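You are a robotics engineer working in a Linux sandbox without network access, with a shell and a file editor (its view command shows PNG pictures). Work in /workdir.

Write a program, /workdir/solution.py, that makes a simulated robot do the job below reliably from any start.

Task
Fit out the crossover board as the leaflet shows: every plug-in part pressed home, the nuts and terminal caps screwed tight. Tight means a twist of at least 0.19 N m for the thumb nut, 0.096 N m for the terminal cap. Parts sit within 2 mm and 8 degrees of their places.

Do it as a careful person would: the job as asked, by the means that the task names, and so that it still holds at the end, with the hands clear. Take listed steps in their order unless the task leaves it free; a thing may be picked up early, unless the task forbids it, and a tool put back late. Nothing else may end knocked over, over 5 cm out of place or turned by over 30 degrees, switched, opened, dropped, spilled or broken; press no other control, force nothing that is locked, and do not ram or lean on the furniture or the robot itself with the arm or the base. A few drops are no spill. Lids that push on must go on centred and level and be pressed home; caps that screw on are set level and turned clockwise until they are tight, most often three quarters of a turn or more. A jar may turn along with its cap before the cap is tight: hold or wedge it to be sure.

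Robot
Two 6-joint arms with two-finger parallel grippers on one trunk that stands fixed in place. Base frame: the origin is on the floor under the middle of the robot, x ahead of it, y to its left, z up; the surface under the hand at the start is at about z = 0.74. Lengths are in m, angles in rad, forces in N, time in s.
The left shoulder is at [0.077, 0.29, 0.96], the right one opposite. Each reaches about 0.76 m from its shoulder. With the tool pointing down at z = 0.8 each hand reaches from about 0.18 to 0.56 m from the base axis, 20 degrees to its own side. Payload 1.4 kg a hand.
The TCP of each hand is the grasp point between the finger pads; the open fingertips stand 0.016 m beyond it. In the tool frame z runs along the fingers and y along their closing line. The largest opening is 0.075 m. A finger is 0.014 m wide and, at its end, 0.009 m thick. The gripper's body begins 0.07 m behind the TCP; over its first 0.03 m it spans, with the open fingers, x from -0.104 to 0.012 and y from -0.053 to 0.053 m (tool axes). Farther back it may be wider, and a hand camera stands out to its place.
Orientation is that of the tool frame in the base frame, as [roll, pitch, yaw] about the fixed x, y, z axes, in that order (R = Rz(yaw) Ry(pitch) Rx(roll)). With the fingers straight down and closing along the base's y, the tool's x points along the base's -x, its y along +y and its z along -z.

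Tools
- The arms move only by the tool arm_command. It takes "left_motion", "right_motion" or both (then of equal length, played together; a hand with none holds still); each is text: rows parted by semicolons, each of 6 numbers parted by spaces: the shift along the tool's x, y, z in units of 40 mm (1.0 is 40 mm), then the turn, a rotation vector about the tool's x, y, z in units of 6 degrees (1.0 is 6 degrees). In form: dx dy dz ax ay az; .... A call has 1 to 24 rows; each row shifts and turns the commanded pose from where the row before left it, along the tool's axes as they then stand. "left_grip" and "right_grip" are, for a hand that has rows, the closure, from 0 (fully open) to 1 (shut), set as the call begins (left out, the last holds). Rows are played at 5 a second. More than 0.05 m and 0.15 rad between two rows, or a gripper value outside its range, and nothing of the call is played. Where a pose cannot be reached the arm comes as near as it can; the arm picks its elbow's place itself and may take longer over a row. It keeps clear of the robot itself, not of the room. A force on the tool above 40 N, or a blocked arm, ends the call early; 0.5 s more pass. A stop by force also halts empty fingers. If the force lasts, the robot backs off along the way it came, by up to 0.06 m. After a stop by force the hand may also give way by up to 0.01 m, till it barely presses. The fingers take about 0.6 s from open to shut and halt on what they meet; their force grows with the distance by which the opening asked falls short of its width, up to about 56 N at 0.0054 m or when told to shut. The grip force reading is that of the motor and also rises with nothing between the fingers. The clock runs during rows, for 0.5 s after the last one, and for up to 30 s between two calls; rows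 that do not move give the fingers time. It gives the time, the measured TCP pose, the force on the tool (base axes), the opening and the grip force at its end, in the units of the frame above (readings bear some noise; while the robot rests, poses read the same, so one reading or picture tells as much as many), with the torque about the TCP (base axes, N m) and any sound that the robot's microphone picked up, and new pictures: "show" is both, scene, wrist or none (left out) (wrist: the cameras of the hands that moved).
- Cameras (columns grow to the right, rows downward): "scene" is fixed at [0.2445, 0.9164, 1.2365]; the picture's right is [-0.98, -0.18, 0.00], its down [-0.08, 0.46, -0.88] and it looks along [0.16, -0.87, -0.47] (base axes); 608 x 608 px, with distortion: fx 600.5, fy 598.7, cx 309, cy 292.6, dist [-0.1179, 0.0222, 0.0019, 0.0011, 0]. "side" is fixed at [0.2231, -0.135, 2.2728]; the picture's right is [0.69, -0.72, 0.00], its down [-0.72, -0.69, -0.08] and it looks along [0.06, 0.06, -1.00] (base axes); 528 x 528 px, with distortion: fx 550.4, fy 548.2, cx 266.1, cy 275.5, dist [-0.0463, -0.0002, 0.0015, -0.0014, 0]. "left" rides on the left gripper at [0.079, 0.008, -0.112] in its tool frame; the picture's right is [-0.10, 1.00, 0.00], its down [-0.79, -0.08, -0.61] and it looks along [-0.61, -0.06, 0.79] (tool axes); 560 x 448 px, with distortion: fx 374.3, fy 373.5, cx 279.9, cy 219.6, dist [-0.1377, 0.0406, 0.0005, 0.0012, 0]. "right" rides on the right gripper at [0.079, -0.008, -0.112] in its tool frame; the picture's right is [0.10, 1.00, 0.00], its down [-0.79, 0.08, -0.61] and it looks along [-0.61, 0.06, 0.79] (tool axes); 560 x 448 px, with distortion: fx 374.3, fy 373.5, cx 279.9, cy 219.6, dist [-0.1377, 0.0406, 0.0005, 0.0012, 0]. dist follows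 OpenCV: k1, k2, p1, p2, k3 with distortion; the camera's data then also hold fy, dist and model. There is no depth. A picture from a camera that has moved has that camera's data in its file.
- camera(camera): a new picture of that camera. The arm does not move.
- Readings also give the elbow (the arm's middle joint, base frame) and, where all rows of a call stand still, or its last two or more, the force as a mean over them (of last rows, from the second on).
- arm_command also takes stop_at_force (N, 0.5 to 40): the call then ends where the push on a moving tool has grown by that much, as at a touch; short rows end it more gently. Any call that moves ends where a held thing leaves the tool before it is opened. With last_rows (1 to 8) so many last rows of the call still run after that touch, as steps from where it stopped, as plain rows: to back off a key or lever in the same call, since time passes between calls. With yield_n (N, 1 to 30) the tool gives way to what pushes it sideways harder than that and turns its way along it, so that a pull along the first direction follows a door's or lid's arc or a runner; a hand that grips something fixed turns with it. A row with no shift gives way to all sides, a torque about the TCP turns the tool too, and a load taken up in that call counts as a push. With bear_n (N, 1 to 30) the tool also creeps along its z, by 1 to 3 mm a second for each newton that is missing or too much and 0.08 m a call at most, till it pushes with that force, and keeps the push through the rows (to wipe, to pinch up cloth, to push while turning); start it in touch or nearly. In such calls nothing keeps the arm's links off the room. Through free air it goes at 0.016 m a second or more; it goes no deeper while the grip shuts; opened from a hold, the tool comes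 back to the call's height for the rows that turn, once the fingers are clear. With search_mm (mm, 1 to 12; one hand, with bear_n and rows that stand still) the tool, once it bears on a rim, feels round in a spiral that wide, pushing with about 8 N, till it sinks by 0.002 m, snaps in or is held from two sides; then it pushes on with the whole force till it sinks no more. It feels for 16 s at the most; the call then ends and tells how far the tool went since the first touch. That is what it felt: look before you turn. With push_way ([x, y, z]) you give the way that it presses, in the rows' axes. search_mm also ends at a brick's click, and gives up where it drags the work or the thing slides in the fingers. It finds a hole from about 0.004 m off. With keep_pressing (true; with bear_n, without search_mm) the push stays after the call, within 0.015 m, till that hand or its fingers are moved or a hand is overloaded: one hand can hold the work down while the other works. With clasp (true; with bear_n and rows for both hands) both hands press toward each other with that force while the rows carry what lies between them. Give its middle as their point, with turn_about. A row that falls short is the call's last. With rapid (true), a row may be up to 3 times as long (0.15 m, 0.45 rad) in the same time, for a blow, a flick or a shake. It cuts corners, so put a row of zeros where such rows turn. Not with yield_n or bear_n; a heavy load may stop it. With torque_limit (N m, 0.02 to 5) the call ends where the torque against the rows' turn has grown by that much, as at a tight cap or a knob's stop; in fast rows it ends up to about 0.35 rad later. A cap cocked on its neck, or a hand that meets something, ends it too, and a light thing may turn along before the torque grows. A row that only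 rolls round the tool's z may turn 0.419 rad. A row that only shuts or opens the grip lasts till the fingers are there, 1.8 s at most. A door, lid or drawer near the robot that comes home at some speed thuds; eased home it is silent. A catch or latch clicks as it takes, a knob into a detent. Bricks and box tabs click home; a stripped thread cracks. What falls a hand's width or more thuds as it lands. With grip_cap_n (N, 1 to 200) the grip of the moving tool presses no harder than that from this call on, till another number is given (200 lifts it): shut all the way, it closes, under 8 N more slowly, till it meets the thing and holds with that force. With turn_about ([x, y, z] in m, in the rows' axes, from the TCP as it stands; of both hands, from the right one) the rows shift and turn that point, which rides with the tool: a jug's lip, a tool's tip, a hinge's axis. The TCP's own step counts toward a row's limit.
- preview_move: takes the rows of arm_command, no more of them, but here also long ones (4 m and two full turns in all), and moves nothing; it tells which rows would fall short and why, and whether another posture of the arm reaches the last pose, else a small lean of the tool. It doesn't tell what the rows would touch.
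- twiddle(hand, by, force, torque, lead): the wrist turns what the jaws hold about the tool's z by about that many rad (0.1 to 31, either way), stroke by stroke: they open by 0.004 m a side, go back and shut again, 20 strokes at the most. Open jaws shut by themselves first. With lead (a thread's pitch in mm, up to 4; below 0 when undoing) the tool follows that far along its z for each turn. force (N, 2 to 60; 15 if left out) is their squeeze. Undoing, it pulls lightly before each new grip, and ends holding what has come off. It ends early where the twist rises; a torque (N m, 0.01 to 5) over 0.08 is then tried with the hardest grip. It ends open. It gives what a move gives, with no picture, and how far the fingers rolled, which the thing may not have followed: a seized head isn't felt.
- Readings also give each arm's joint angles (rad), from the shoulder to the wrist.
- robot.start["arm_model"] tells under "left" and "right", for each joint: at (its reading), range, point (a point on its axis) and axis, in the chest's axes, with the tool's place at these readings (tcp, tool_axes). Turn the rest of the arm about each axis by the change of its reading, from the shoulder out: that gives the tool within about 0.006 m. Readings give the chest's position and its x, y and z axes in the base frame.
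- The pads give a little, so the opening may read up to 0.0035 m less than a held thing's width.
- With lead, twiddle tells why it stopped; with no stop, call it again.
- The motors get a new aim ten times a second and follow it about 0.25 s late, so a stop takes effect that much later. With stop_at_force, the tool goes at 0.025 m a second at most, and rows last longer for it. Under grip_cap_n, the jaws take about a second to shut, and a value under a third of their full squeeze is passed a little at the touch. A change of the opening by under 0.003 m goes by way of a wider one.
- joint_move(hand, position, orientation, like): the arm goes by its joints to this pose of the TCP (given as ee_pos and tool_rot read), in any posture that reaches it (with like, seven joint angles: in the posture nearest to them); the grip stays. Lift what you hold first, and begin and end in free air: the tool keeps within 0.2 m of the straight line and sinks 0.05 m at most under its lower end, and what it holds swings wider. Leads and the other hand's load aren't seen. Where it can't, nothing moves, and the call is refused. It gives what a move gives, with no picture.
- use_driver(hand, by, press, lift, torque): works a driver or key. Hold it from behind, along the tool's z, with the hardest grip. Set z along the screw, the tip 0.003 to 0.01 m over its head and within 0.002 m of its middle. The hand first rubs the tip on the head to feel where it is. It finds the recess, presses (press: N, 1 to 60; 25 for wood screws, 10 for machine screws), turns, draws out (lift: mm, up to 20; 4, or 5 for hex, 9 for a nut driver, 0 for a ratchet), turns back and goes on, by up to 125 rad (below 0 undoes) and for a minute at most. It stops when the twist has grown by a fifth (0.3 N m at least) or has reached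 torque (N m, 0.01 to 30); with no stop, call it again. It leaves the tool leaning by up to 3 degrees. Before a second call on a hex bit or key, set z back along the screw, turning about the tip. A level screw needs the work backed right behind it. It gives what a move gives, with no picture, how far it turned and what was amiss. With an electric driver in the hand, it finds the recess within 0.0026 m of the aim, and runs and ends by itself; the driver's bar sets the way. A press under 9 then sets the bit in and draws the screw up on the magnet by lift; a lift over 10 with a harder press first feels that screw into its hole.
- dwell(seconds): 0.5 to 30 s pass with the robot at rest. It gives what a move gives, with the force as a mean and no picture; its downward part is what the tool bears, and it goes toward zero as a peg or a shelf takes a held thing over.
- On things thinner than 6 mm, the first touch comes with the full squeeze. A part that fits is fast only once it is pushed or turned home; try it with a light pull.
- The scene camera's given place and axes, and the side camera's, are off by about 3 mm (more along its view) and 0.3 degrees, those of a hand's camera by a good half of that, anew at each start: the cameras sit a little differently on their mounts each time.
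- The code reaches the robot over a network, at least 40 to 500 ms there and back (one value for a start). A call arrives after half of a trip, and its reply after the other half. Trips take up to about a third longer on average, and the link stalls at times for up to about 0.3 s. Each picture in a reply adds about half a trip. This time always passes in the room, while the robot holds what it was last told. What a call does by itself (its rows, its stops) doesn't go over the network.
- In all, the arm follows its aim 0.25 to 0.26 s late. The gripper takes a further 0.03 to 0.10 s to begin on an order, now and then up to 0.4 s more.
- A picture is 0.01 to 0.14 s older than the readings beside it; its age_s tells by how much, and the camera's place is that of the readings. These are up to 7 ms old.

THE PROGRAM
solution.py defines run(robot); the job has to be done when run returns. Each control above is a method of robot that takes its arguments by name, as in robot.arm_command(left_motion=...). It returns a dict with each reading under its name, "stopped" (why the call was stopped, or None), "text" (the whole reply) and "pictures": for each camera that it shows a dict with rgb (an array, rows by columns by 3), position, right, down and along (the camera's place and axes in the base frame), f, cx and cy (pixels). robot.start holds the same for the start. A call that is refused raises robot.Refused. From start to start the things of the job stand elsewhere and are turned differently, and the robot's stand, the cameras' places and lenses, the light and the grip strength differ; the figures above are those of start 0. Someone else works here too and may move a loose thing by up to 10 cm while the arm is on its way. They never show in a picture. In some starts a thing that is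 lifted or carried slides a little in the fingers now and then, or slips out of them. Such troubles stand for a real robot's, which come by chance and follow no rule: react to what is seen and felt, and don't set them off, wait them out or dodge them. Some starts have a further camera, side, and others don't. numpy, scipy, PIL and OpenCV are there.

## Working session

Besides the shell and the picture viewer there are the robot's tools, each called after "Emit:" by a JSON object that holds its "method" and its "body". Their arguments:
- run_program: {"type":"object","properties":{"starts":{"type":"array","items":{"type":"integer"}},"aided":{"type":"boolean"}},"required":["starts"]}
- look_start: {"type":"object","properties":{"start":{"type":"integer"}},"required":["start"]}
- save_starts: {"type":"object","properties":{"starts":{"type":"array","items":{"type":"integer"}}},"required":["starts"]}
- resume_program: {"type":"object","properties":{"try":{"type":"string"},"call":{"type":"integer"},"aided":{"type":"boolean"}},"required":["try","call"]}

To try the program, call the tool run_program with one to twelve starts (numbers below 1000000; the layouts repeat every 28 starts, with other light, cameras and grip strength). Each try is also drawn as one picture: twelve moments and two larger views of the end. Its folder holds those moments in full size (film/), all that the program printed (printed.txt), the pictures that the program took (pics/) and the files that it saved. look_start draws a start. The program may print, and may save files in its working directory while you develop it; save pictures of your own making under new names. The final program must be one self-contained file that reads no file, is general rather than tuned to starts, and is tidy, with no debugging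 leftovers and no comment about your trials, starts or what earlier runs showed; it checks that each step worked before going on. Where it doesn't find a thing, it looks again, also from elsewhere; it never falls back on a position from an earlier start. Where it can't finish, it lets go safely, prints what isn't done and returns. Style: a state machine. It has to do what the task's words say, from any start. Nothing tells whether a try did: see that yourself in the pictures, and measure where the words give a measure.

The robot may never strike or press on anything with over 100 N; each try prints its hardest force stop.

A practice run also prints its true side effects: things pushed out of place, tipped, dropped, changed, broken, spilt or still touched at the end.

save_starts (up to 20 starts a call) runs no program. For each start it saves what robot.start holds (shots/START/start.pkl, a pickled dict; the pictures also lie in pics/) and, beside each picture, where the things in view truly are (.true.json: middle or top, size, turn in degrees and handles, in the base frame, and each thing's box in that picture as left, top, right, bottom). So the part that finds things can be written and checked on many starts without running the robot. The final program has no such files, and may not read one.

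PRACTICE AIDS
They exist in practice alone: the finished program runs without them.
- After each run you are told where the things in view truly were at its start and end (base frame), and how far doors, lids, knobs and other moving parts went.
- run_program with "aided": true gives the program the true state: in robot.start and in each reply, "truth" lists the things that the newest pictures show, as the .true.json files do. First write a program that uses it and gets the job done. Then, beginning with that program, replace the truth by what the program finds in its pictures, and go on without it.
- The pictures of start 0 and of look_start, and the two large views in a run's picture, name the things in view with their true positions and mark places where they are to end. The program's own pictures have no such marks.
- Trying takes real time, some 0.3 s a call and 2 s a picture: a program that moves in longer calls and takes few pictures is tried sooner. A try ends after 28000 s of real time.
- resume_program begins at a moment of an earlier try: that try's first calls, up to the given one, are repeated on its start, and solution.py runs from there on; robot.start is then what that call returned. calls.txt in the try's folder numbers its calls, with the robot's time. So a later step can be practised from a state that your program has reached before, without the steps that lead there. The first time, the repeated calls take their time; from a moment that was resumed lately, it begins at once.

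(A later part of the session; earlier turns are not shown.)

```bash
cd /workdir; cat src/a_geom.py src/b_model.py src/c_view.py
```

```text
import numpy as np
import cv2
from scipy.spatial.transform import Rotation

DEG = np.pi / 180
EX, EY, EZ = np.eye(3)


# ---------------------------------------------------------------- geometry
# Lengths are in mm. Poses are 4 x 4 matrices and may be stacked.

def turn(axis, angle):
    """Rotation about the x (0), y (1) or z (2) axis."""
    angle = np.asarray(angle, float)
    i, j = (axis + 1) % 3, (axis + 2) % 3
    T = np.zeros(angle.shape + (4, 4))
    T[..., axis, axis] = T[..., 3, 3] = 1
    T[..., i, i] = T[..., j, j] = np.cos(angle)
    T[..., j, i] = np.sin(angle)
    T[..., i, j] = -T[..., j, i]
    return T


def shift(v):
    v = np.asarray(v, float)
    T = np.zeros(v.shape[:-1] + (4, 4)) + np.eye(4)
    T[..., :3, 3] = v
    return T


def twist(v):
    """Pose from a shift (first three) and a rotation vector (last three)."""
    v = np.asarray(v, float)
    T = shift(v[..., :3])
    T[..., :3, :3] = Rotation.from_rotvec(v[..., 3:].reshape(-1, 3)).as_matrix().reshape(v.shape[:-1] + (3, 3))
    return T


def untwist(T):
    turns = Rotation.from_matrix(T[..., :3, :3].reshape(-1, 3, 3)).as_rotvec()
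    return np.concatenate([T[..., :3, 3], turns.reshape(T.shape[:-2] + (3,))], -1)


def inv(T):
    out = np.zeros_like(T)
    out[..., :3, :3] = np.swapaxes(T[..., :3, :3], -1, -2)
    out[..., :3, 3] = -np.einsum('...ji,...j->...i', T[..., :3, :3], T[..., :3, 3])
    out[..., 3, 3] = 1
    return out


def apply(T, points):
    return points @ np.swapaxes(T[..., :3, :3], -1, -2) + (T[..., None, :3, 3] if T.ndim > 2 else T[:3, 3])


def frame(x, z, origin):
    """Pose with the given z axis, and its x axis as near to x as can be."""
    z = unit(z)
    y = unit(np.cross(z, x))
    T = shift(origin)
    T[:3, :3] = np.stack([np.cross(y, z), y, z], -1)
    return T


def unit(v):
    v = np.asarray(v, float)
    return v / (norm(v)[..., None] + 1e-12)


def norm(v):
    return np.sqrt(np.sum(np.square(v), -1))


def wrap(angle, period=2 * np.pi):
    return (angle + period / 2) % period - period / 2


def downward(point, yaw=0.0, tilt=0.0):
    """Tool pose that points down, tilted by tilt towards the heading yaw."""
    return shift(point) @ turn(2, yaw) @ turn(1, np.pi - np.asarray(tilt))


# -------------------------------------------------------------- kinematics
# Joint angles: base, shoulder, elbow, wrist pitch, wrist yaw, roll; alike for both arms.

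SHOULDER, UPPER_ARM, FOREARM, FOREARM_BEND, WRIST = 20.0, 264.0, 252.2, 0.2402, 74.0
HAND = np.array([44.0, 0.0, 166.3])
JOINT_LOW = np.array([-2.5, -1.53, 0.36, -1.53, -1.53, -2.05])
JOINT_HIGH = np.array([2.5, 2.05, 3.05, 1.53, 1.53, 2.05])


def arm_points(q):
    """Shoulder, elbow, wrist pitch joint and wrist centre, from the arm's base."""
    pitch = np.stack([q[..., 1], q[..., 1] + q[..., 2] - FOREARM_BEND, q[..., 1:4].sum(-1)], -1)
    links = np.array([UPPER_ARM, FOREARM, WRIST])
    zero = np.zeros(q.shape[:-1] + (1,))
    out = SHOULDER + np.concatenate([zero, np.cumsum(links * np.sin(pitch), -1)], -1)
    up = np.concatenate([zero, np.cumsum(links * np.cos(pitch), -1)], -1)
    return np.stack([out * np.cos(q[..., :1]), out * np.sin(q[..., :1]), up], -1)


def forward(q):
    T = turn(2, q[..., 0]) @ turn(1, q[..., 1:4].sum(-1)) @ turn(0, q[..., 4]) @ turn(2, q[..., 5])
    T[..., :3, 3] = arm_points(q)[..., 3, :] + T[..., :3, :3] @ HAND
    return T


def inverse(T):
    """Joint angles for a tool pose; beyond reach the elbow's angle falls below its range."""
    centre = T[..., :3, 3] - T[..., :3, :3] @ HAND
    heading = np.arctan2(centre[..., 1], centre[..., 0])
    M = turn(2, -heading) @ T
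    pitch = np.arctan2(M[..., 0, 2], M[..., 2, 2]) % (2 * np.pi)
    out = np.hypot(centre[..., 0], centre[..., 1]) - SHOULDER - WRIST * np.sin(pitch)
    up = centre[..., 2] - WRIST * np.cos(pitch)
    cosine = (out ** 2 + up ** 2 - UPPER_ARM ** 2 - FOREARM ** 2) / (2 * UPPER_ARM * FOREARM)
    bend = np.arccos(np.clip(cosine, -1, 1))
    shoulder = np.arctan2(out, up) - np.arctan2(FOREARM * np.sin(bend), UPPER_ARM + FOREARM * np.cos(bend))
    elbow = bend + FOREARM_BEND
    return np.stack([heading, shoulder, elbow - np.maximum(cosine - 1, 0), pitch - shoulder - elbow,
                     -np.arcsin(np.clip(M[..., 1, 2], -1, 1)), np.arctan2(M[..., 1, 0], M[..., 1, 1])], -1)


def joint_room(q):
    """Distance of the nearest joint from the end of its range."""
    return np.minimum(q - JOINT_LOW, JOINT_HIGH - q).min(-1)


def weight_torques(q):
    """Rough torques (N m) of the arm's own weight."""
    pitch = q[..., 1:4].sum(-1)
    wrist = (0.82 + 0.47 * np.cos(q[..., 4])) * np.sin(pitch)
    elbow = wrist + 4.6 * np.sin(q[..., 1] + q[..., 2] - FOREARM_BEND)
    shoulder = elbow + 7.8 * np.sin(q[..., 1])
    return np.stack([0 * wrist, shoulder, elbow, wrist, 0.47 * np.sin(q[..., 4]) * np.cos(pitch), 0 * wrist], -1)
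from a_geom import *
from dataclasses import dataclass


# ------------------------------------------------------------------ the kit
# Board frame: origin in the middle of the printed face, x towards the coils, y towards the rails.

TABLE = -16.0
TABLE_FRONT = -150.0
SOCKET_TOP = 9.0
PIN_LENGTH = 8.0


@dataclass(frozen=True)
class Kind:
    """A sort of part. Its frame lies in the middle of the body: z up when fitted, y along the pins' row."""
    name: str
    size: tuple
    colour: str
    pitch: float = 0.0
    round: bool = False
    torque: float = 0.0
    lead: float = 0.0
    hub: float = 0.0
    weight: float = 0.0

    @property
    def half(self):
        return np.array(self.size) / 2

    @property
    def bevel(self):
        return 0.9 if self.pitch or self.torque else 0.3

    @property
    def flank(self):
        """From which height to which the part has its full width."""
        return self.hub - self.half[2], self.half[2]


LARGE_COIL = Kind('large coil', (56, 56, 26), 'black', round=True, weight=2.1)
MEDIUM_COIL = Kind('medium coil', (44, 44, 22), 'white', round=True, weight=1.3)
SMALL_COIL = Kind('small coil', (34, 34, 18), 'green', round=True, weight=0.7)
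NUT = Kind('thumb nut', (26, 26, 13), 'brass', round=True, torque=0.19, lead=0.8, hub=4)
RED_CAP = Kind('red terminal cap', (21, 21, 19), 'red', round=True, torque=0.096, lead=1.1)
BLACK_CAP = Kind('black terminal cap', (21, 21, 19), 'black', round=True, torque=0.096, lead=1.1)
FILM = Kind('film capacitor', (16, 31, 25), 'red', 22.5)
BOX = Kind('box capacitor', (13, 26, 20), 'yellow', 15)
CAN = Kind('can capacitor', (22, 22, 32), 'blue', 10, round=True)
LINK = Kind('link plug', (12, 16, 22), 'purple', 8)
CEMENT = Kind('cement resistor', (12, 26, 26), 'white', 18)
POWER = Kind('power resistor', (12, 20, 30), 'green', 12.5)
FUSE = Kind('tweeter fuse', (10, 29, 20), 'orange', 20)
LOAD = Kind('load plug', (18, 36, 22), 'grey', 26)


@dataclass(frozen=True)
class Place:
    """Where a part belongs: on a seat at (x, y, z), with the top of its stud or socket at mouth."""
    kind: Kind
    x: float
    y: float
    z: float = SOCKET_TOP
    mouth: float = SOCKET_TOP

    @property
    def pose(self):
        return shift([self.x, self.y, self.z + self.kind.half[2]])

    @property
    def lift(self):
        """How far above its seat the part rests when it misses its stud or socket."""
        return self.mouth - self.z + PIN_LENGTH * bool(self.kind.pitch)


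LEAFLET_STEPS = [
    [Place(LARGE_COIL, 55, 105, 0, 36), Place(MEDIUM_COIL, 55, 20, 0, 32), Place(SMALL_COIL, 55, -55, 0, 28)],
    [Place(NUT, 55, 105, 26, 36), Place(NUT, 55, 20, 22, 32), Place(NUT, 55, -55, 18, 28),
     Place(RED_CAP, 62, -124, 12, 21), Place(BLACK_CAP, 4, -124, 12, 21)],
    [Place(FILM, -10, 115), Place(FILM, -10, 15)],
    [Place(BOX, -10, 65), Place(CAN, -10, -35), Place(LINK, -10, -78)],
    [Place(CEMENT, -62, 115), Place(POWER, -62, 65), Place(CEMENT, -62, 15)],
    [Place(FUSE, -62, -40), Place(LOAD, -62, -105)],
]
PLACES = [place for step in LEAFLET_STEPS for place in step]
KINDS = list(dict.fromkeys(place.kind for place in PLACES))
SOCKETS = [place for place in PLACES if place.kind.pitch]
RAIL_X, RAIL_Y, RAIL_WIDTH = (40.0, -50.0), (185.0, 435.0), 32.0


class Solid:
    """A box, or a cylinder about its z axis."""

    def __init__(self, pose, half, round=False):
        self.pose, self.half, self.round = pose, np.array(half, float), round
        self.centre, self.extent = pose[:3, 3], np.abs(pose[:3, :3]) @ self.half

    def distance(self, points):
        p = np.abs((points - self.pose[:3, 3]) @ self.pose[:3, :3])
        if self.round:
            d = np.stack([np.hypot(p[..., 0], p[..., 1]) - self.half[0], p[..., 2] - self.half[2]], -1)
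        else:
            d = p - self.half
        return norm(np.maximum(d, 0)) + np.minimum(d.max(-1), 0)

    def hides(self, eye, points, margin=0.0):
        """Whether the lines of sight from the eye to the points pass through the solid."""
        start = (eye - self.pose[:3, 3]) @ self.pose[:3, :3]
        way = (points - eye) @ self.pose[:3, :3] + 1e-9
        half = self.half + margin
        a, b = (-half - start) / way, (half - start) / way
        near, far = np.minimum(a, b).max(-1), np.maximum(a, b).min(-1)
        if self.round:
            square = np.sum(way[..., :2] ** 2, -1)
            middle = -(way[..., :2] @ start[:2]) / square
            spread = middle ** 2 - (start[:2] @ start[:2] - half[0] ** 2) / square
            root = np.sqrt(np.maximum(spread, 0))
            near, far = np.maximum(near, middle - root), np.minimum(far, middle + root)
        return (near < far) & (near < 1) & (far > 0)


def block(x, y, z, round=False):
    low, high = np.transpose([x, y, z]).astype(float)
    return Solid(shift((low + high) / 2), (high - low) / 2, round)


def post(x, y, radius, top):
    return block((x - radius, x + radius), (y - radius, y + radius), (0, top), True)


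BOARD = [block((-103, 103), (-158, 158), (TABLE, -4)), block((-95, 95), (-150, 150), (TABLE, 0))]
RAILS = [block((x - RAIL_WIDTH / 2, x + RAIL_WIDTH / 2), RAIL_Y, (TABLE, 0)) for x in RAIL_X]
FITTINGS = ([block((s.x - 5, s.x + 5), (s.y - s.kind.pitch / 2 - 4, s.y + s.kind.pitch / 2 + 4), (0, SOCKET_TOP))
             for s in SOCKETS]
            + [post(p.x, p.y, 2.5, p.mouth) for p in PLACES if p.kind.torque]
            + [post(p.x, p.y, 11, p.z) for p in PLACES if p.kind in (RED_CAP, BLACK_CAP)])
from b_model import *
from functools import lru_cache


# ----------------------------------------------------------------- pictures

class View:
    """A picture, with its camera's pose in the board frame, a mask of what the gripper leaves free,
    and the things that may stand in the way."""

    def __init__(self, picture, pose):
        self.rgb = np.ascontiguousarray(picture['rgb'])
        self.pose = pose
        self.focal = np.array([picture['f'], picture.get('fy', picture['f'])])
        self.centre = np.array([picture['cx'], picture['cy']])
        self.dist = np.array(picture.get('dist', np.zeros(5)), float)
        self.free = np.ones(self.rgb.shape[:2], np.uint8)
        self.hands = []

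    @property
    @lru_cache(5)
    def light(self):
        return np.log(self.rgb.astype(np.float32) + 25)

    @property
    def eye(self):
        return self.pose[:3, 3]

    def pixels(self, local):
        """Pixels of points in the camera's frame; points behind or far beside it land outside the picture."""
        depth = np.maximum(local[..., 2], 1e-3)
        x, y = local[..., 0] / depth, local[..., 1] / depth
        r2 = x * x + y * y
        k1, k2, p1, p2 = self.dist[:4]
        gain = 1 + np.minimum(r2, 1.5) * (k1 + k2 * np.minimum(r2, 1.5))
        uv = np.stack([x * gain + 2 * p1 * x * y + p2 * (r2 + 2 * x * x),
                       y * gain + 2 * p2 * x * y + p1 * (r2 + 2 * y * y)], -1)
        return np.where(r2[..., None] < 4, uv * self.focal + self.centre, -999.0)

    def project(self, points):
        return self.pixels((points - self.eye) @ self.pose[:3, :3])

    def rays(self, uv):
        uv = np.asarray(uv, float)
        K = np.array([[self.focal[0], 0, self.centre[0]], [0, self.focal[1], self.centre[1]], [0, 0, 1]])
        flat = cv2.undistortPoints(uv.reshape(-1, 1, 2), K, self.dist).reshape(uv.shape)
        return unit(np.concatenate([flat, np.ones(uv.shape[:-1] + (1,))], -1)) @ self.pose[:3, :3].T

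    def on_level(self, uv, z):
        rays = self.rays(uv)
        return self.eye + rays * ((z - self.eye[2]) / np.minimum(rays[..., 2:], -1e-3))

    def sees(self, uv):
        return sample(self.free, uv, cv2.INTER_NEAREST) > 0

    def in_sight(self, points, solids=()):
        """Whether the points lie in the picture, hidden neither by a hand nor by one of the solids."""
        uv = self.project(points)
        seen = np.all((uv > 4) & (uv < np.array(self.rgb.shape[1::-1]) - 5), -1)
        for thing in self.hands + list(solids):
            seen[seen] = ~thing.hides(self.eye, points[seen], 0.3)
        return seen

    def cover(self, balls):
        """Mask out what the balls (rows of x, y, z and radius) may hide."""
        local = (balls[:, :3] - self.eye) @ self.pose[:3, :3]
        for (u, v), depth, radius in zip(self.pixels(local), local[:, 2], balls[:, 3] + 10):
            if u > -900 and depth > radius:
                cv2.circle(self.free, (int(u), int(v)), int(self.focal[0] * radius / depth), 0, -1)

    def scale(self, point):
        """Pixels per mm at a point."""
        return self.focal[0] / norm(point - self.eye)


def sample(image, uv, how=cv2.INTER_LINEAR):
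    flat = uv.reshape(-1, 2).astype(np.float32)
    rows = np.zeros((len(flat) // 512 + 1) * 512 * 2, np.float32).reshape(-1, 2)
    rows[:len(flat)] = flat
    out = cv2.remap(image, rows.reshape(-1, 512, 2), None, how)
    return out.reshape((-1,) + image.shape[2:])[:len(flat)].reshape(uv.shape[:-1] + image.shape[2:])


def camera_pose(picture):
    return frame(picture['right'], picture['along'], 1000 * np.asarray(picture['position']))


def stroke(a, b, count=6):
    return np.linspace(a, b, count)


def arcs(centre, radius, pieces, count=6):
    angles = 2 * np.pi * (np.arange(pieces)[:, None] + np.linspace(0.08, 0.92, count)) / pieces
    return list(np.asarray(centre) + radius * np.stack([np.cos(angles), np.sin(angles), 0 * angles], -1))


def normals(uv):
    """Unit normals to strokes of pixels."""
    along = unit(np.gradient(uv, axis=-2))
    return np.stack([along[..., 1], -along[..., 0]], -1)


def profiles(image, uv, across, weights, offsets):
    """The picture across each stroke, averaged along the stroke."""
    values = sample(image, uv[:, :, None] + across[:, :, None] * offsets[:, None])
    weights = (weights / (weights.sum(1, keepdims=True) + 1e-9)).astype(np.float32)
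    return np.einsum('nk,nk...->n...', weights, values)


def peaks(response, offsets, preference):
    """Offset and height of the best peak of each row."""
    inner = response[:, 1:-1]
    is_peak = (inner >= response[:, :-2]) & (inner > response[:, 2:])
    best = np.argmax(np.where(is_peak, inner * preference[1:-1], -1), 1)
    rows = np.arange(len(response))
    left, top, right = (response[rows, best + k] for k in range(3))
    fraction = np.clip(0.5 * (left - right) / np.minimum(left - 2 * top + right, -1e-9), -0.5, 0.5)
    return offsets[best + 1] + fraction * (offsets[1] - offsets[0]), top * is_peak[rows, best]


# --------------------------------------------------------- finding the board

def board_marks():
    """Strokes along the board's white print, and along the brass rings of its sockets."""
    lines, rings = [], []
    for place in PLACES:
        x, y, (half_x, half_y, _) = place.x, place.y, place.kind.half + 1.8
        if place.kind.pitch:
            for side in (-1, 1):
                lines.append(stroke([x - half_x + 1.5, y + side * half_y, 0], [x + half_x - 1.5, y + side * half_y, 0]))
                for end in (-1, 1):
                    lines.append(stroke([x + side * half_x, y + end, 0], [x + side * half_x, y + end * (half_y - 1.5), 0]))
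                rings += arcs([x, y + side * place.kind.pitch / 2, SOCKET_TOP], 2.6, 4)
        elif place.z == 0:
            lines += arcs([x, y, 0], half_x - 0.6, 12)
    return np.array(lines), np.array(rings)


PRINT_LINES, BRASS_RINGS = board_marks()


def match_marks(view, solids, radius):
    """Offsets of the board's marks from where the view's pose puts them."""
    offsets = np.arange(-radius - 2.5, radius + 2.6, 0.5)
    found = []
    for marks, channel, least in ((PRINT_LINES, 2, 0.07), (BRASS_RINGS, 0, 0.1)):
        uv = view.project(marks)
        across = normals(uv)
        seen = view.sees(uv + radius * across) & view.sees(uv - radius * across)
        if marks is BRASS_RINGS:
            seen &= (radius < 3) & (norm(uv[:, 0] - uv[:, -1]) > 5)[:, None]
        keep = seen.sum(1) >= 4
        marks, uv, across, seen = marks[keep], uv[keep], across[keep], seen[keep]
        for solid in solids:
            seen &= ~solid.hides(view.eye, marks + [0, 0, 0.6], 0.5)
        keep = seen.sum(1) >= 4
        marks, uv, across, seen = marks[keep], uv[keep], across[keep], seen[keep]
        if not len(marks):
            continue
        p = profiles(view.light[..., channel], uv, across, seen, offsets)
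        ridge = p[:, 4:-4] - 0.5 * (p[:, :-8] + p[:, 8:])
        ridge *= (p[:, 4:-4] > p[:, :-8]) & (p[:, 4:-4] > p[:, 8:])
        offset, height = peaks(ridge, offsets[4:-4], 1 / (1 + (offsets[4:-4] / radius) ** 2))
        middle = np.round((seen * np.arange(6)).sum(1) / seen.sum(1)).astype(int)
        rows = np.arange(len(marks))
        target = (uv[rows, middle] * across[rows, middle]).sum(-1) + offset
        found.append((marks[rows, middle], across[rows, middle], target, height > least))
    if not found:
        return None
    return [np.concatenate(column) for column in zip(*found)]


def track_board(view, solids, spread):
    """Refine the view's pose on the board's marks, from within spread mm.

    Returns the pose and its information matrix (for a twist in the camera's frame), or None."""
    first = view.pose
    pivot = shift([0, 0, 150])
    prior = np.diag(1 / np.array([spread] * 3 + [spread / 200] * 3) ** 2)
    steps = np.vstack([np.zeros(6), np.diag([0.1] * 3 + [0.001] * 3)])
    state, result = np.zeros(6), None
    radii = [r for r in (12, 8, 5) if r <= 2.5 * spread + 2] + [3, 2]
    for radius in radii:
        matches = match_marks(view, solids, radius)
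        if matches is None or matches[3].sum() < 10:
            result = None
            break
        points, across, target = (column[matches[3]] for column in matches[:3])
        for width in np.geomspace(radius / 2, max(radius / 8, 0.4), 4):
            poses = first @ pivot @ twist(state + steps) @ inv(pivot)
            error = (view.pixels(apply(inv(poses), points)) * across).sum(-1) - target
            J = (error[1:] - error[0]).T / steps[1:].diagonal()
            weight = 1 / (1 + (error[0] / width) ** 2) ** 2 / 0.4 ** 2
            information = J.T @ (J * weight[:, None])
            state = state - np.linalg.solve(information + prior, J.T @ (weight * error[0]) + prior @ state)
        view.pose = first @ pivot @ twist(state) @ inv(pivot)
        good = np.sum(np.abs(error[0]) < 0.7)
        result = (view.pose, information, good, len(matches[3])) if good >= max(10, 0.45 * len(matches[3])) else None
    view.pose = first
    return result


def board_sketch(step):
    """A top view of the board and its rails: how brown they are, and their dark and white details."""
    x, y = np.meshgrid(np.arange(-125, 125, step), np.arange(-180, 280, step), indexing='ij')
    grid = np.stack([x, y, np.full(x.shape, -5.0)], -1)
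    brown = np.any([solid.distance(grid) < 0 for solid in BOARD + RAILS], 0).astype(np.float32)
    detail = -np.any([solid.distance(grid + [0, 0, 9]) < 0.5 for solid in FITTINGS], 0).astype(np.float32)
    cells = np.round((PRINT_LINES.reshape(-1, 3)[:, :2] - grid[0, 0, :2]) / step).astype(int)
    detail[cells[:, 0], cells[:, 1]] += 0.4
    return np.dstack([brown, detail]), grid[0, 0, :2]


def search_board(view, area, tilts=(0.0,), yaws=np.arange(-12, 13, 3) * DEG):
    """Guesses, best first, at the camera's true pose, with the board's middle within area of where it is expected."""
    step = 3.0
    sketch, corner = board_sketch(step)
    x, y = np.meshgrid(np.arange(corner[0] - area, 125 + area, step), np.arange(corner[1] - area, 280 + area, step),
                       indexing='ij')
    grid = np.stack([x, y, 0 * x], -1)
    sketch = cv2.GaussianBlur(sketch, (0, 0), 1.0)
    light = np.log(view.rgb.astype(np.float32) + 15)
    pivot = tuple(-corner[::-1] / step)
    guesses = []
    for tilt in tilts:
        pose = view.pose @ turn(0, tilt)
        uv = view.pixels(apply(inv(pose), grid))
        seen = view.sees(uv).astype(np.float32)
        top = sample(light, uv)
        brown = np.clip(top[..., 0] - top[..., 2] - 0.1, 0, 0.4) / 0.4
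        brown = cv2.GaussianBlur((brown - 0.4) * seen, (0, 0), 1.0)
        grey = top.mean(-1)
        surround = cv2.GaussianBlur(grey * seen, (0, 0), 4) / (cv2.GaussianBlur(seen, (0, 0), 4) + 1e-3)
        detail = cv2.GaussianBlur(np.clip(grey - surround, -0.5, 0.5) * seen, (0, 0), 0.7)
        for yaw in yaws:
            turned = cv2.warpAffine(sketch, cv2.getRotationMatrix2D(pivot, yaw / DEG, 1), sketch.shape[1::-1])
            score = cv2.matchTemplate(np.dstack([brown, detail]), (turned - np.float32([0.5, 0])) * np.float32([1, 25]),
                                      cv2.TM_CCORR)
            i, j = np.unravel_index(np.argmax(score), score.shape)
            board = shift([i * step - area, j * step - area, 0]) @ turn(2, yaw)
            guesses.append((score[i, j], inv(board) @ pose))
    return [pose for _, pose in sorted(guesses, key=lambda guess: -guess[0])]


# ------------------------------------------------------- finding the leaflet
# Leaflet frame: origin in the middle of its lower edge, y along that edge, z up the sheet, x into it.

LEAFLET_SLANT = 29.5 * DEG
LEAFLET_PANELS = [(140, 225, 55, 30, 2), (3, 212, 43, 23, 1), (-135, 212, 43, 23, 1),
                  (139, 127, 46, 25, 1), (0, 127, 46, 25, 1), (-160, 128, 45, 26, 1),
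                  (153, 42, 52, 28, 1), (-2, 45, 56, 31, 2), (-142, 43, 54, 34, 2)]


def leaflet_probes():
    """Pairs of points on a picture of the leaflet and on the white paper beside it, with their weights."""
    pairs, weights = [], []
    for y, z, half_y, half_z, weight in LEAFLET_PANELS:
        for a, b in ((1, 0), (-1, 0), (0.5, 1), (-0.5, -1), (0.5, -1)):
            edge, out = np.array([0, y + a * half_y, z + b * half_z]), np.array([0, int(a), b])
            if abs(edge[1]) < 195:
                pairs.append([edge - 14 * out, edge + 9 * out])
                weights.append(weight)
    return np.array(pairs), np.array(weights)


def search_leaflet(views, low, high):
    """The pose of the leaflet, which stands on the table between the corners low and high."""
    pairs, weights = leaflet_probes()
    blurred = [cv2.GaussianBlur(view.light[..., 2], (0, 0), 4 * view.scale(np.array([250, 0, 100]))) for view in views]
    low, high = np.array([*low, -28 * DEG]), np.array([*high, 28 * DEG])
    for step in np.outer([12, 4], [1, 1, 0.33 * DEG]):
        places = np.stack(np.meshgrid(*map(np.arange, low, high, step)), -1).reshape(-1, 3)
        poses = shift(places * [1, 1, 0] + TABLE * EZ) @ turn(2, places[:, 2]) @ turn(1, LEAFLET_SLANT)
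        points, scores = apply(poses, pairs.reshape(-1, 3)).astype(np.float32), 0
        for view, image in zip(views, blurred):
            uv = view.project(points).reshape(len(poses), -1, 2, 2)
            values = sample(image, uv)
            scores += (np.clip(values[..., 1] - values[..., 0], -0.3, 0.25) - 0.04) * view.sees(uv).all(-1) @ weights
        low, high = (places[np.argmax(scores)] + sign * 1.4 * step for sign in (-1, 1))
    return poses[np.argmax(scores)]
```

```bash
cd /workdir; cat src/d_calib.py src/e_hand.py src/f_fit.py
```

```text
from c_view import *


# -------------------------------------------------------------- calibration

SIDES = ('left', 'right')
ARM_BASE = {'left': shift([60, 300, 960]), 'right': shift([60, -300, 960])}
MOUNT = {side: frame([-0.0975 * sign, 0.9952, 0], [-0.6094, -0.0597 * sign, 0.7906], [79, 8 * sign, -112])
         for side, sign in zip(SIDES, (1, -1))}
PIVOT = shift([0, 0, 150])
SEAT_SPREAD = np.array([1.2, 1.2, 2.0, 0.2 * DEG, 0.2 * DEG, 0.2 * DEG])


def read_pose(reply, side):
    pose = shift(1000 * np.asarray(reply[side + '_ee_pos'], float))
    pose[:3, :3] = Rotation.from_euler('xyz', reply[side + '_tool_rot']).as_matrix()
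    return pose


class Calibration:
    """What the joints' readings mean in the board frame, fitted to the hand cameras' views of the board.

    The unknowns are the board's place and turn, and for each arm the error of its base, the joints' zeros,
    their sag under the arm's weight, their backlash, and the seat of its camera."""

    ARM_USUAL = DEG * np.concatenate([np.zeros(12), [0, 0.1, 0.2, 0.7, 0.5, 0], [-0.1] + [-0.04] * 5, np.zeros(6)])
    ARM_SPREAD = np.concatenate([[2.0] * 3, [0.3 * DEG] * 3, DEG * np.array([1.2, 1.2, 1.2, 3, 3, 3]),
                                 DEG * np.array([0.01, 0.1, 0.1, 0.3, 0.3, 0.01]), [0.04 * DEG] * 6, SEAT_SPREAD])
    USUAL = np.concatenate([[425, 20, 756, 0], ARM_USUAL, ARM_USUAL])
    SPREAD = np.concatenate([[70, 70, 4, 4 * DEG], ARM_SPREAD, ARM_SPREAD])
    MISFIT = np.diag(np.array([0.3] * 3 + [0.08 * DEG] * 3) ** 2)

    def __init__(self):
        self.sightings = {side: [] for side in SIDES}
        self.seats = {}
        self.state = np.zeros(len(self.USUAL))
        self.covariance = np.eye(len(self.USUAL))
        self.arms = self.unpack(self.state)

    def unpack(self, state):
        values = self.USUAL + state * self.SPREAD
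        to_board = inv(shift(values[..., :3]) @ turn(2, values[..., 3]))
        arms = {'base': to_board}
        for side, v in zip(SIDES, (values[..., 4:34], values[..., 34:])):
            arms[side] = dict(origin=to_board @ ARM_BASE[side] @ twist(v[..., :6]), zero=v[..., 6:12], sag=v[..., 12:18],
                              lash=v[..., 18:24], mount=MOUNT[side] @ twist(v[..., 24:]))
        return arms

    def true_joints(self, side, joints, sense=0.0, arms=None):
        arm = (arms or self.arms)[side]
        return joints + arm['zero'] + arm['sag'] * weight_torques(joints) + arm['lash'] * sense

    def tool(self, side, joints, sense=0.0, arms=None):
        return (arms or self.arms)[side]['origin'] @ forward(self.true_joints(side, joints, sense, arms))

    def camera(self, side, joints, sense=0.0, arms=None):
        return self.tool(side, joints, sense, arms) @ (arms or self.arms)[side]['mount']

    def joints(self, side, pose):
        """Readings at which the tool truly has this pose."""
        arm = self.arms[side]
        true = inverse(inv(arm['origin']) @ pose) - arm['zero']
        return true - arm['sag'] * weight_torques(true - arm['sag'] * weight_torques(true))

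    def variants(self):
        """The present fit, and one copy of it for a small step in each unknown."""
        steps = np.vstack([np.zeros(len(self.state)), 1e-3 * np.eye(len(self.state))])
        return self.unpack((self.state + steps)[:, None])

    def doubt(self, side, joints):
        """How far (mm) a point ahead of the camera may lie from where it is expected."""
        poses = self.camera(side, joints, 0.0, self.variants())[:, 0] @ shift([0, 0, 220])
        J = (poses[1:, :3, 3] - poses[0, :3, 3]).T / 1e-3
        return np.sqrt(np.linalg.eigvalsh(J @ self.covariance @ J.T)[-1] + 0.25)

    def add(self, side, joints, sense, pose, information):
        covariance = np.linalg.inv(information + 1e-3 * np.eye(6)) + self.MISFIT
        self.sightings[side].append((joints, sense, inv(pose @ PIVOT), np.linalg.cholesky(np.linalg.inv(covariance)).T))

    def misfits(self, side, arms):
        joints, sense, seen, whiten = (np.array(column) for column in zip(*self.sightings[side]))
        return np.einsum('nij,...nj->...ni', whiten, untwist(seen @ self.camera(side, joints, sense, arms) @ PIVOT))

    def fit(self, rounds=2):
        for _ in range(rounds):
            arms = self.variants()
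            matrix, vector = np.eye(len(self.state)), self.state.copy()
            errors = [self.misfits(side, arms) for side in SIDES if self.sightings[side]]
            errors += [untwist(inv(seat) @ arms[side]['mount']) @ whiten.T for side, (seat, whiten) in self.seats.items()]
            for error in errors:
                size = np.mean(error[0] ** 2, -1, keepdims=True)
                error = error / np.sqrt(1 + size / max(4, 4 * np.median(size)))
                J = (error[1:] - error[0]).reshape(len(self.state), -1) / 1e-3
                matrix += J @ J.T
                vector += J @ error[0].ravel()
            self.covariance = np.linalg.inv(matrix)
            self.state = self.state - self.covariance @ vector
        self.arms = self.unpack(self.state)
from d_calib import *


# ----------------------------------------------------------------- the hand
# Tool frame, with a finger's y counted outwards from its pad. A finger looks like a wedge whose web sweeps back,
# and needs the room of a stack of blocks.

OPEN = 75.0
FINGER_Z = np.array([-68, -52, -40, -20, -12, 0, 8, 14, 16.0])
FINGER_BACK = np.array([-100, -90, -59, -38, -30.5, -19.5, -12, -7, -6])
FINGER_INNER = np.array([4.5, 4.5, 3.6, 1.7, 1.2, 0.45, 0.1, 0.4, 0.9])
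FINGER_OUTER = np.array([25, 24.8, 19.9, 11.5, 8.2, 5.5, 4.6, 3, 1.7])
FINGER_FRONT, FINGER_TIP = 6.0, 16.0
HAND_BODY = [block((-104, 9), (-45, 45), (-98, -61)), block((-76, -12), (-32, 32), (-200, -98), True)]
HAND_CAMERA = block((0, 104), (-24, 24), (-142, -100))
FINGER_BLOCKS = [block((-7, 7), (0, 9), (-14, 16)), block((-29.5, 7), (0.3, 9), (-14, 3.5)), block((-7, 7), (0, 12), (-14, -11.3)),
                 block((-54, 7), (1.3, 18), (-34, -14)), block((-97, 7), (3, 25), (-62, -34))]
FINGER_POINTS = np.array([(x, y, z) for xs, ys, z in [
    ((-7, 0, 7), (0, 9), 16), ((-7, 7), (0, 9), 10), ((7, -14, -22, -29.5), (0.3, 9), 3.5), ((7, -29.5), (0.3, 9), -4),
    ((7, -7), (12,), -11.3), ((7, -5, -17, -29), (18,), -14), ((7,), (0,), -14), ((-41, -54), (1.3, 9.5, 18), -14),
    ((7, -54), (1.3, 18), -24), ((7, -20, -47), (25,), -34), ((-68, -82, -97), (3, 14, 25), -34), ((7, -97), (3, 25), -50)]
    for x in xs for y in ys], float)
BODY_BALLS = np.array([(x, y, -80, 21) for x in (-88, -60, -32, -6) for y in (-32, 0, 32)]
                      + [(-44, 0, -122, 34), (25, 0, -122, 12), (52, 0, -122, 14), (79, 0, -124, 23)], float)


def hand_balls(opening):
    """The hand as balls: rows of x, y, z and radius."""
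    finger = np.c_[FINGER_POINTS + [0, opening / 2, 0], np.zeros(len(FINGER_POINTS))]
    return np.vstack([finger, finger * [1, -1, 1, 1], BODY_BALLS])


def wedge_distance(points, opening):
    x, z, out = points[..., 0], points[..., 2], np.abs(points[..., 1]) - opening / 2
    return np.max([x - FINGER_FRONT, 0.7 * (np.interp(z, FINGER_Z, FINGER_BACK) - x), z - FINGER_TIP, FINGER_Z[0] - z,
                   -out, 0.93 * (out - np.interp(z, FINGER_Z, FINGER_OUTER))], 0)


def hand_distance(points, opening):
    folded = np.stack([points[..., 0], np.abs(points[..., 1]) - opening / 2, points[..., 2]], -1)
    return np.min([solid.distance(folded) for solid in FINGER_BLOCKS]
                  + [solid.distance(points) for solid in HAND_BODY + [HAND_CAMERA]], 0)


class Hand:
    """A hand at some pose, as a thing that hides others."""

    def __init__(self, pose, opening):
        self.pose, self.opening = pose, opening

    def hides(self, eye, points, margin=0.0):
        back = inv(self.pose)
        eye, points = apply(back, eye), apply(back, points)
        steps = np.cumsum(np.geomspace(1, 6, 45))
        along = np.minimum(steps, norm(eye - points)[..., None] - 30)
        way = points[..., None, :] + unit(eye - points)[..., None, :] * along[..., None]
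        hidden = np.any(wedge_distance(way, self.opening + 2) < margin + 0.6, -1)
        return hidden | np.any([solid.hides(eye, points, margin) for solid in HAND_BODY], 0)


def hand_mask(view, mount, opening):
    """Which pixels of a hand's camera look past that hand."""
    rings = [[(x, opening / 2 + y, z) for x in (FINGER_FRONT, back) for y in (0, outer)]
             for z, back, outer in zip(FINGER_Z, FINGER_BACK, FINGER_OUTER)]
    pieces = [np.array(a + b) * [1, sign, 1] for a, b in zip(rings, rings[1:]) for sign in (1, -1)]
    pieces += [np.array([(x, y + step, z) for x in (7, -60) for step in (0, 15) for z in (-62, -95)], float)
               for y in range(-45, 45, 15)]
    covered = np.zeros(view.rgb.shape[:2], np.uint8)
    for piece in pieces:
        uv = view.pixels(apply(inv(mount), piece))
        cv2.fillConvexPoly(covered, cv2.convexHull(uv[uv[:, 0] > -900].round().astype(np.int32)), 1)
    return 1 - cv2.dilate(covered, cv2.getStructuringElement(cv2.MORPH_ELLIPSE, (9, 9)))


def hand_outline(side, opening):
    """Strokes along the open hand's outline, as its own camera sees it."""
    strokes = []
    for sign in (1, -1):
        outer = np.c_[np.full(len(FINGER_Z), FINGER_FRONT), sign * (opening / 2 + FINGER_OUTER), FINGER_Z]
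        inner = np.c_[FINGER_BACK, sign * (opening / 2 + FINGER_INNER), FINGER_Z]
        strokes += [stroke(line[k], line[k + 1], 8)[1:-1] for line, first in ((outer, 1), (inner, 3))
                    for k in range(first, 7)]
        strokes.append(stroke(*[[FINGER_FRONT, sign * (opening / 2 + y), 15.9] for y in (0.9, 1.7)]))
    mirror = [1, 1 if side == 'left' else -1, 1]
    ledges = [((6, 8, -63.05), (6, 14, -63.05)), ((6, 15, -63.05), (6, 21, -63.05)), ((3, -4, -72.1), (3, -16, -72.1))]
    return np.array(strokes + [stroke(a, b) * mirror for a, b in ledges])
from e_hand import *
from functools import lru_cache


# ------------------------------------------------- fitting things to pictures

def match_edges(view, strokes, seen, radius):
    """For each stroke in sight: its index, a point on it, its normal, and the place and strength of the nearest edge."""
    index = np.flatnonzero(seen.sum(1) >= 3)
    uv = view.project(strokes[index])
    across = normals(uv)
    offsets = np.arange(-radius - 1.5, radius + 1.6, 0.5)
    p = profiles(view.light, uv, across, seen[index], offsets)
    offset, height = peaks(np.sqrt(norm(p[:, 4:] - p[:, :-4])), offsets[2:-2], 1 / (1 + 0.6 * (offsets[2:-2] / radius) ** 2))
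    rows = np.arange(len(index))
    middle = np.round((seen[index] * np.arange(seen.shape[1])).sum(1) / seen[index].sum(1)).astype(int)
    return index, middle, across[rows, middle], (uv[rows, middle] * across[rows, middle]).sum(-1) + offset, height ** 2


def fit_edges(views, outline, first, spread, radii, growth=0.0):
    """Move a thing from the pose first until its outline lies on the views' edges.

    outline(view, pose) gives strokes in the thing's frame and which of their points are in sight; the rows of
    spread are the twists by which first may be off, and growth is the share by which its size may be off.
    Returns the pose, the share of the outline that found an edge, and the information matrix."""
    def placed(states):
        poses = first @ twist(states[..., :6] @ spread)
        poses[..., :3, :3] *= 1 + growth * states[..., 6:, None]
        return poses

    steps = np.vstack([np.zeros(7), 1e-3 * np.eye(7)])
    state, support, matrix = np.zeros(7), 0.0, np.eye(7)
    for radius in radii:
        matches = []
        for view in views:
            strokes, seen = outline(view, first @ twist(state[:6] @ spread))
            if np.any(seen.sum(1) >= 3):
                index, middle, across, target, strength = match_edges(view, apply(placed(state), strokes), seen, radius)
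                matches.append((view, strokes[index, middle], across, target, np.clip(strength / 0.05 - 0.3, 0, 1)))
        if not matches:
            return first, 0.0, np.linalg.inv(spread.T @ spread)
        trust = np.concatenate([match[-1] for match in matches])
        for width in np.geomspace(radius / 1.5, max(radius / 5, 0.6), 3):
            poses = placed(state + steps)
            error = np.hstack([(view.project(apply(poses, points)) * across).sum(-1) - target
                               for view, points, across, target, _ in matches])
            J = (error[1:] - error[0]).T / 1e-3
            weight = trust / (1 + (error[0] / width) ** 2) ** 2 / 0.6 ** 2
            matrix = J.T @ (J * weight[:, None]) + np.eye(7)
            change = -np.linalg.solve(matrix, J.T @ (weight * error[0]) + state)
            state = state + change
        support = np.sum(trust / (1 + ((error[0] + J @ change) / 0.9) ** 2)) / (len(trust) + 2)
    return first @ twist(state[:6] @ spread), support, np.linalg.inv(spread) @ matrix[:6, :6] @ np.linalg.inv(spread).T


def fit_seat(view, side, opening):
    """The pose of a hand's camera in the tool frame and its information, from the open fingers in its picture."""
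    strokes = apply(inv(MOUNT[side]), hand_outline(side, opening))
    seen = np.ones(strokes.shape[:2], bool)
    fits = [fit_edges([view], lambda *_: (strokes, seen), view.pose @ shift([0, *step]), np.diag(SEAT_SPREAD),
                      (12, 8, 5, 3, 2)) for step in ((0, 0), (2, -2.5), (-2, 2.5))]
    pose, support, information = max(fits, key=lambda fit: fit[1])
    return MOUNT[side] @ inv(pose) @ view.pose, support, information


@lru_cache(None)
def body_edges(kind):
    """Strokes along a part's edges, with the normals of the two faces that meet there."""
    half, edges = kind.half, []
    if kind.round:
        for z in kind.flank:
            edges += [(arc, np.sign(z) * EZ + 0 * arc, unit(arc * [1, 1, 0])) for arc in arcs([0, 0, z], half[0], 12)]
    else:
        for axis, b, c in np.array([(EX, EY, EZ), (EY, EZ, EX), (EZ, EX, EY)]):
            for m, n in ((b, c), (b, -c), (-b, c), (-b, -c)):
                for end in (-1, 1):
                    line = stroke(m + n + 0.08 * end * axis, m + n + 0.82 * end * axis) * half
                    edges.append((line, m + 0 * line, n + 0 * line))
    return [np.array(column) for column in zip(*edges)]


def part_outline(kind, eye):
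    """Strokes along the edges of a part, and which of their points face the eye; eyes may be stacked."""
    strokes, m, n = body_edges(kind)
    way = unit(eye[..., None, None, :] - strokes)
    a, b = (way * m).sum(-1, keepdims=True), (way * n).sum(-1, keepdims=True)
    facing = np.maximum(a, b)[..., 0] > 0.04
    outward = unit(np.where(a * b < 0, np.abs(b) * m + np.abs(a) * n, m + n))
    strokes = strokes + kind.bevel * (outward - m - n) * ((m * n).sum(-1, keepdims=True) < 0.5)
    if kind.round and kind.half[2] > 8:
        radius, distance = kind.half[0], np.hypot(eye[..., 0], eye[..., 1])[..., None]
        angle = np.arctan2(eye[..., 1], eye[..., 0])[..., None] + np.arccos(radius / np.maximum(distance, radius)) * [1, 1, -1, -1]
        heights = np.outer([1, -1, 1, -1], np.linspace(0.08, 0.82, 6)) * kind.half[2]
        flanks = np.stack(np.broadcast_arrays(radius * np.cos(angle)[..., None], radius * np.sin(angle)[..., None], heights), -1)
        strokes = np.concatenate([strokes, flanks], -3)
        facing = np.concatenate([facing, np.broadcast_to((distance > 2 * radius)[..., None], flanks.shape[:-1])], -2)
    return strokes, facing


def fit_part(kind, views, first, spread, solids=(), radii=(5, 3, 2)):
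    def outline(view, pose):
        strokes, seen = part_outline(kind, apply(inv(pose), view.eye))
        points = apply(pose, strokes)
        uv = view.project(points)
        seen = seen & (norm(uv[:, 0] - uv[:, -1]) > 3)[:, None]
        seen[seen] = view.in_sight(points[seen], solids)
        return strokes, seen

    return fit_edges(views, outline, first, spread, radii, 0.025)


def pin_strokes(kind):
    top = -kind.half[2]
    return np.array([stroke([0, y, top - 1.5], [0, y, top - PIN_LENGTH + 1]) for y in (kind.pitch / 2, -kind.pitch / 2)])


def pin_evidence(kind, views, poses, solids=()):
    """For each pose, how well the views bear out pins where that pose puts them; below zero speaks against it."""
    offsets = np.arange(-4, 4.1, 0.5)
    total = np.zeros(len(poses))
    for view in views:
        points = apply(poses, pin_strokes(kind).reshape(-1, 3)).reshape(len(poses), 2, -1, 3)
        seen = view.in_sight(points, solids)
        for k, pose in enumerate(poses):
            seen[k] &= ~Solid(pose, kind.half, kind.round).hides(view.eye, points[k], 0.4)
        points, seen = points.reshape(-1, 6, 3), seen.reshape(-1, 6)
        uv = view.project(points)
        across = normals(uv) * max(view.scale(points[0, 0]) / 2, 0.8)
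        p = profiles(view.light.mean(-1), uv, across, seen, offsets)
        rest = np.abs(p - np.linspace(p[:, :2].mean(1), p[:, -2:].mean(1), len(offsets), axis=1))
        ridge = np.sqrt(np.mean(rest[:, 4:-4] ** 2, 1)) - 0.4 * np.abs(p[:, :2].mean(1) - p[:, -2:].mean(1))
        weight = seen.mean(1) * np.clip(norm(uv[:, 0] - uv[:, -1]) / 6, 0, 1)
        total += (weight * np.clip(ridge / 0.04 - 1, -1, 2)).reshape(-1, 2).sum(1)
    return total


def edge_maps(view, middle, zoom, size):
    """How strong an edge of each of eight directions is near each pixel of a scaled square of the picture."""
    span = int(size / zoom) + 1
    patch = cv2.resize(cv2.getRectSubPix(view.rgb, (span, span), tuple(middle)), (size, size), interpolation=cv2.INTER_AREA)
    light = cv2.GaussianBlur(np.log(patch.astype(np.float32) + 25), (0, 0), 0.8)
    gx, gy = (cv2.Sobel(light, cv2.CV_32F, *order, scale=0.25) for order in ((1, 0), (0, 1)))
    strength = [norm(gx * np.float32(np.cos(a)) + gy * np.float32(np.sin(a))) for a in np.arange(8) * np.pi / 8]
    maps = [np.maximum(strength[k] - 1.5 * strength[k - 4] - 0.012, 0) for k in range(8)]
    return np.array([cv2.GaussianBlur(cv2.dilate(m / (m + 0.05), np.ones((3, 3))), (0, 0), 1.0) for m in maps]), size / span


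def outline_scores(kind, views, poses, moves, solids, grain=1.6):
    """How well the part's outline meets edges in the views, for each of the poses shifted by each of the moves.

    The pictures are looked at with grain pixels to the mm at most."""
    centre = poses[:, :3, 3].mean(0)
    total, weights = np.zeros((len(poses), len(moves))), np.full(len(poses), 1e-6)
    for view in views:
        strokes, facing = part_outline(kind, apply(inv(poses), view.eye[None])[:, 0])
        points = apply(poses, strokes[:, :, [1, 4]].reshape(len(poses), -1, 3)).reshape(len(poses), -1, 2, 3)
        uv, middle, scale = view.project(points), view.project(centre), view.scale(centre)
        along = uv[:, :, 1] - uv[:, :, 0]
        weight = (facing[:, :, [1, 4]] & view.sees(uv)) * np.minimum(norm(along) / scale, 6)[..., None]
        for solid in solids:
            if solid.distance(centre) < 50:
                weight[weight > 0] *= ~solid.hides(view.eye, points[weight > 0], -2.5)
        if not weight.any() or middle[0] < -200:
            continue
        direction = np.round(np.arctan2(along[..., 0], -along[..., 1]) / (np.pi / 8)).astype(int) % 8
        steps, zoom = view.project(centre + moves) - middle, min(grain / scale, 1)
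        size = 2 * int(zoom * (1.3 * scale * (norm(kind.half) + 10) + np.abs(steps).max())) + 1
        maps, zoom = edge_maps(view, middle, zoom, size)
        cells, steps = np.round(zoom * (uv - middle)).astype(int) + size // 2, np.round(zoom * steps).astype(int) @ [1, size]
        index = ((direction[..., None] * size + cells[..., 1]) * size + cells[..., 0]).reshape(len(poses), -1)
        weight = weight.reshape(len(poses), -1).astype(np.float32)
        steps, back = np.unique(steps, return_inverse=True)
        for k in range(len(poses)):
            used = weight[k] > 0
            total[k] += (maps.take(index[k, used] + steps[:, None], mode='clip') @ weight[k, used])[back]
        weights += weight.sum(1)
    return total / (weights + 0.15 * np.median(weights))[:, None]


def leaning_poses(kind, centre):
    """Turns in all directions, as far as the body's outline tells them apart."""
    heights = (np.arange(110) + 0.5) / 110
    axes = turn(2, np.arange(110) * np.pi * (3 - np.sqrt(5))) @ turn(1, np.arccos(heights))
    rolls = turn(2, np.zeros(1) if kind.round else np.arange(0, 180, 13.9) * DEG)
    return shift(centre) @ (axes[:, None] @ rolls).reshape(-1, 4, 4)


def resting_poses(kind, x, y, level):
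    """The ways in which a part can rest on a level surface, as far as its body's outline tells them apart."""
    sides = [turn(1, np.pi / 2)] + [turn(0, np.pi / 2)] * (not kind.round)
    poses = []
    for side in sides + [np.eye(4)]:
        yaws = np.zeros(1) if kind.round and side[2, 2] > 0.9 else np.arange(0, 180, 7.5) * DEG
        poses += list(shift([x, y, level + np.abs(side[2, :3]) @ kind.half]) @ turn(2, yaws) @ side)
    return np.array(poses)


def spread_along(axes, shifts, turns):
    """A spread in mm and degrees along the columns of axes, which are given in the thing's frame."""
    return np.kron(np.eye(2), axes[:3, :3].T) * np.concatenate([shifts, np.multiply(turns, DEG)])[:, None]


def best_few(poses, moves, scores, count):
    chosen = np.argsort(-scores.max(1))[:count]
    return shift(moves[scores[chosen].argmax(1)]) @ poses[chosen]


def square_grid(reach, step, heights=(0,)):
    line = np.arange(-round(reach / step), round(reach / step) + 1) * step
    return np.stack(np.meshgrid(line, line, heights), -1).reshape(-1, 3).astype(float)


def pin_variants(kind, pose):
    """The poses that give a part's body the same outline."""
    if kind.round:
        return np.concatenate([pose @ turn(0, flip) @ turn(2, np.arange(0, 180, 4) * DEG) for flip in (0, np.pi)])
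    return pose @ turn(0, np.arange(0, 360, 90 if kind.size[1] == kind.size[2] else 180) * DEG)
```

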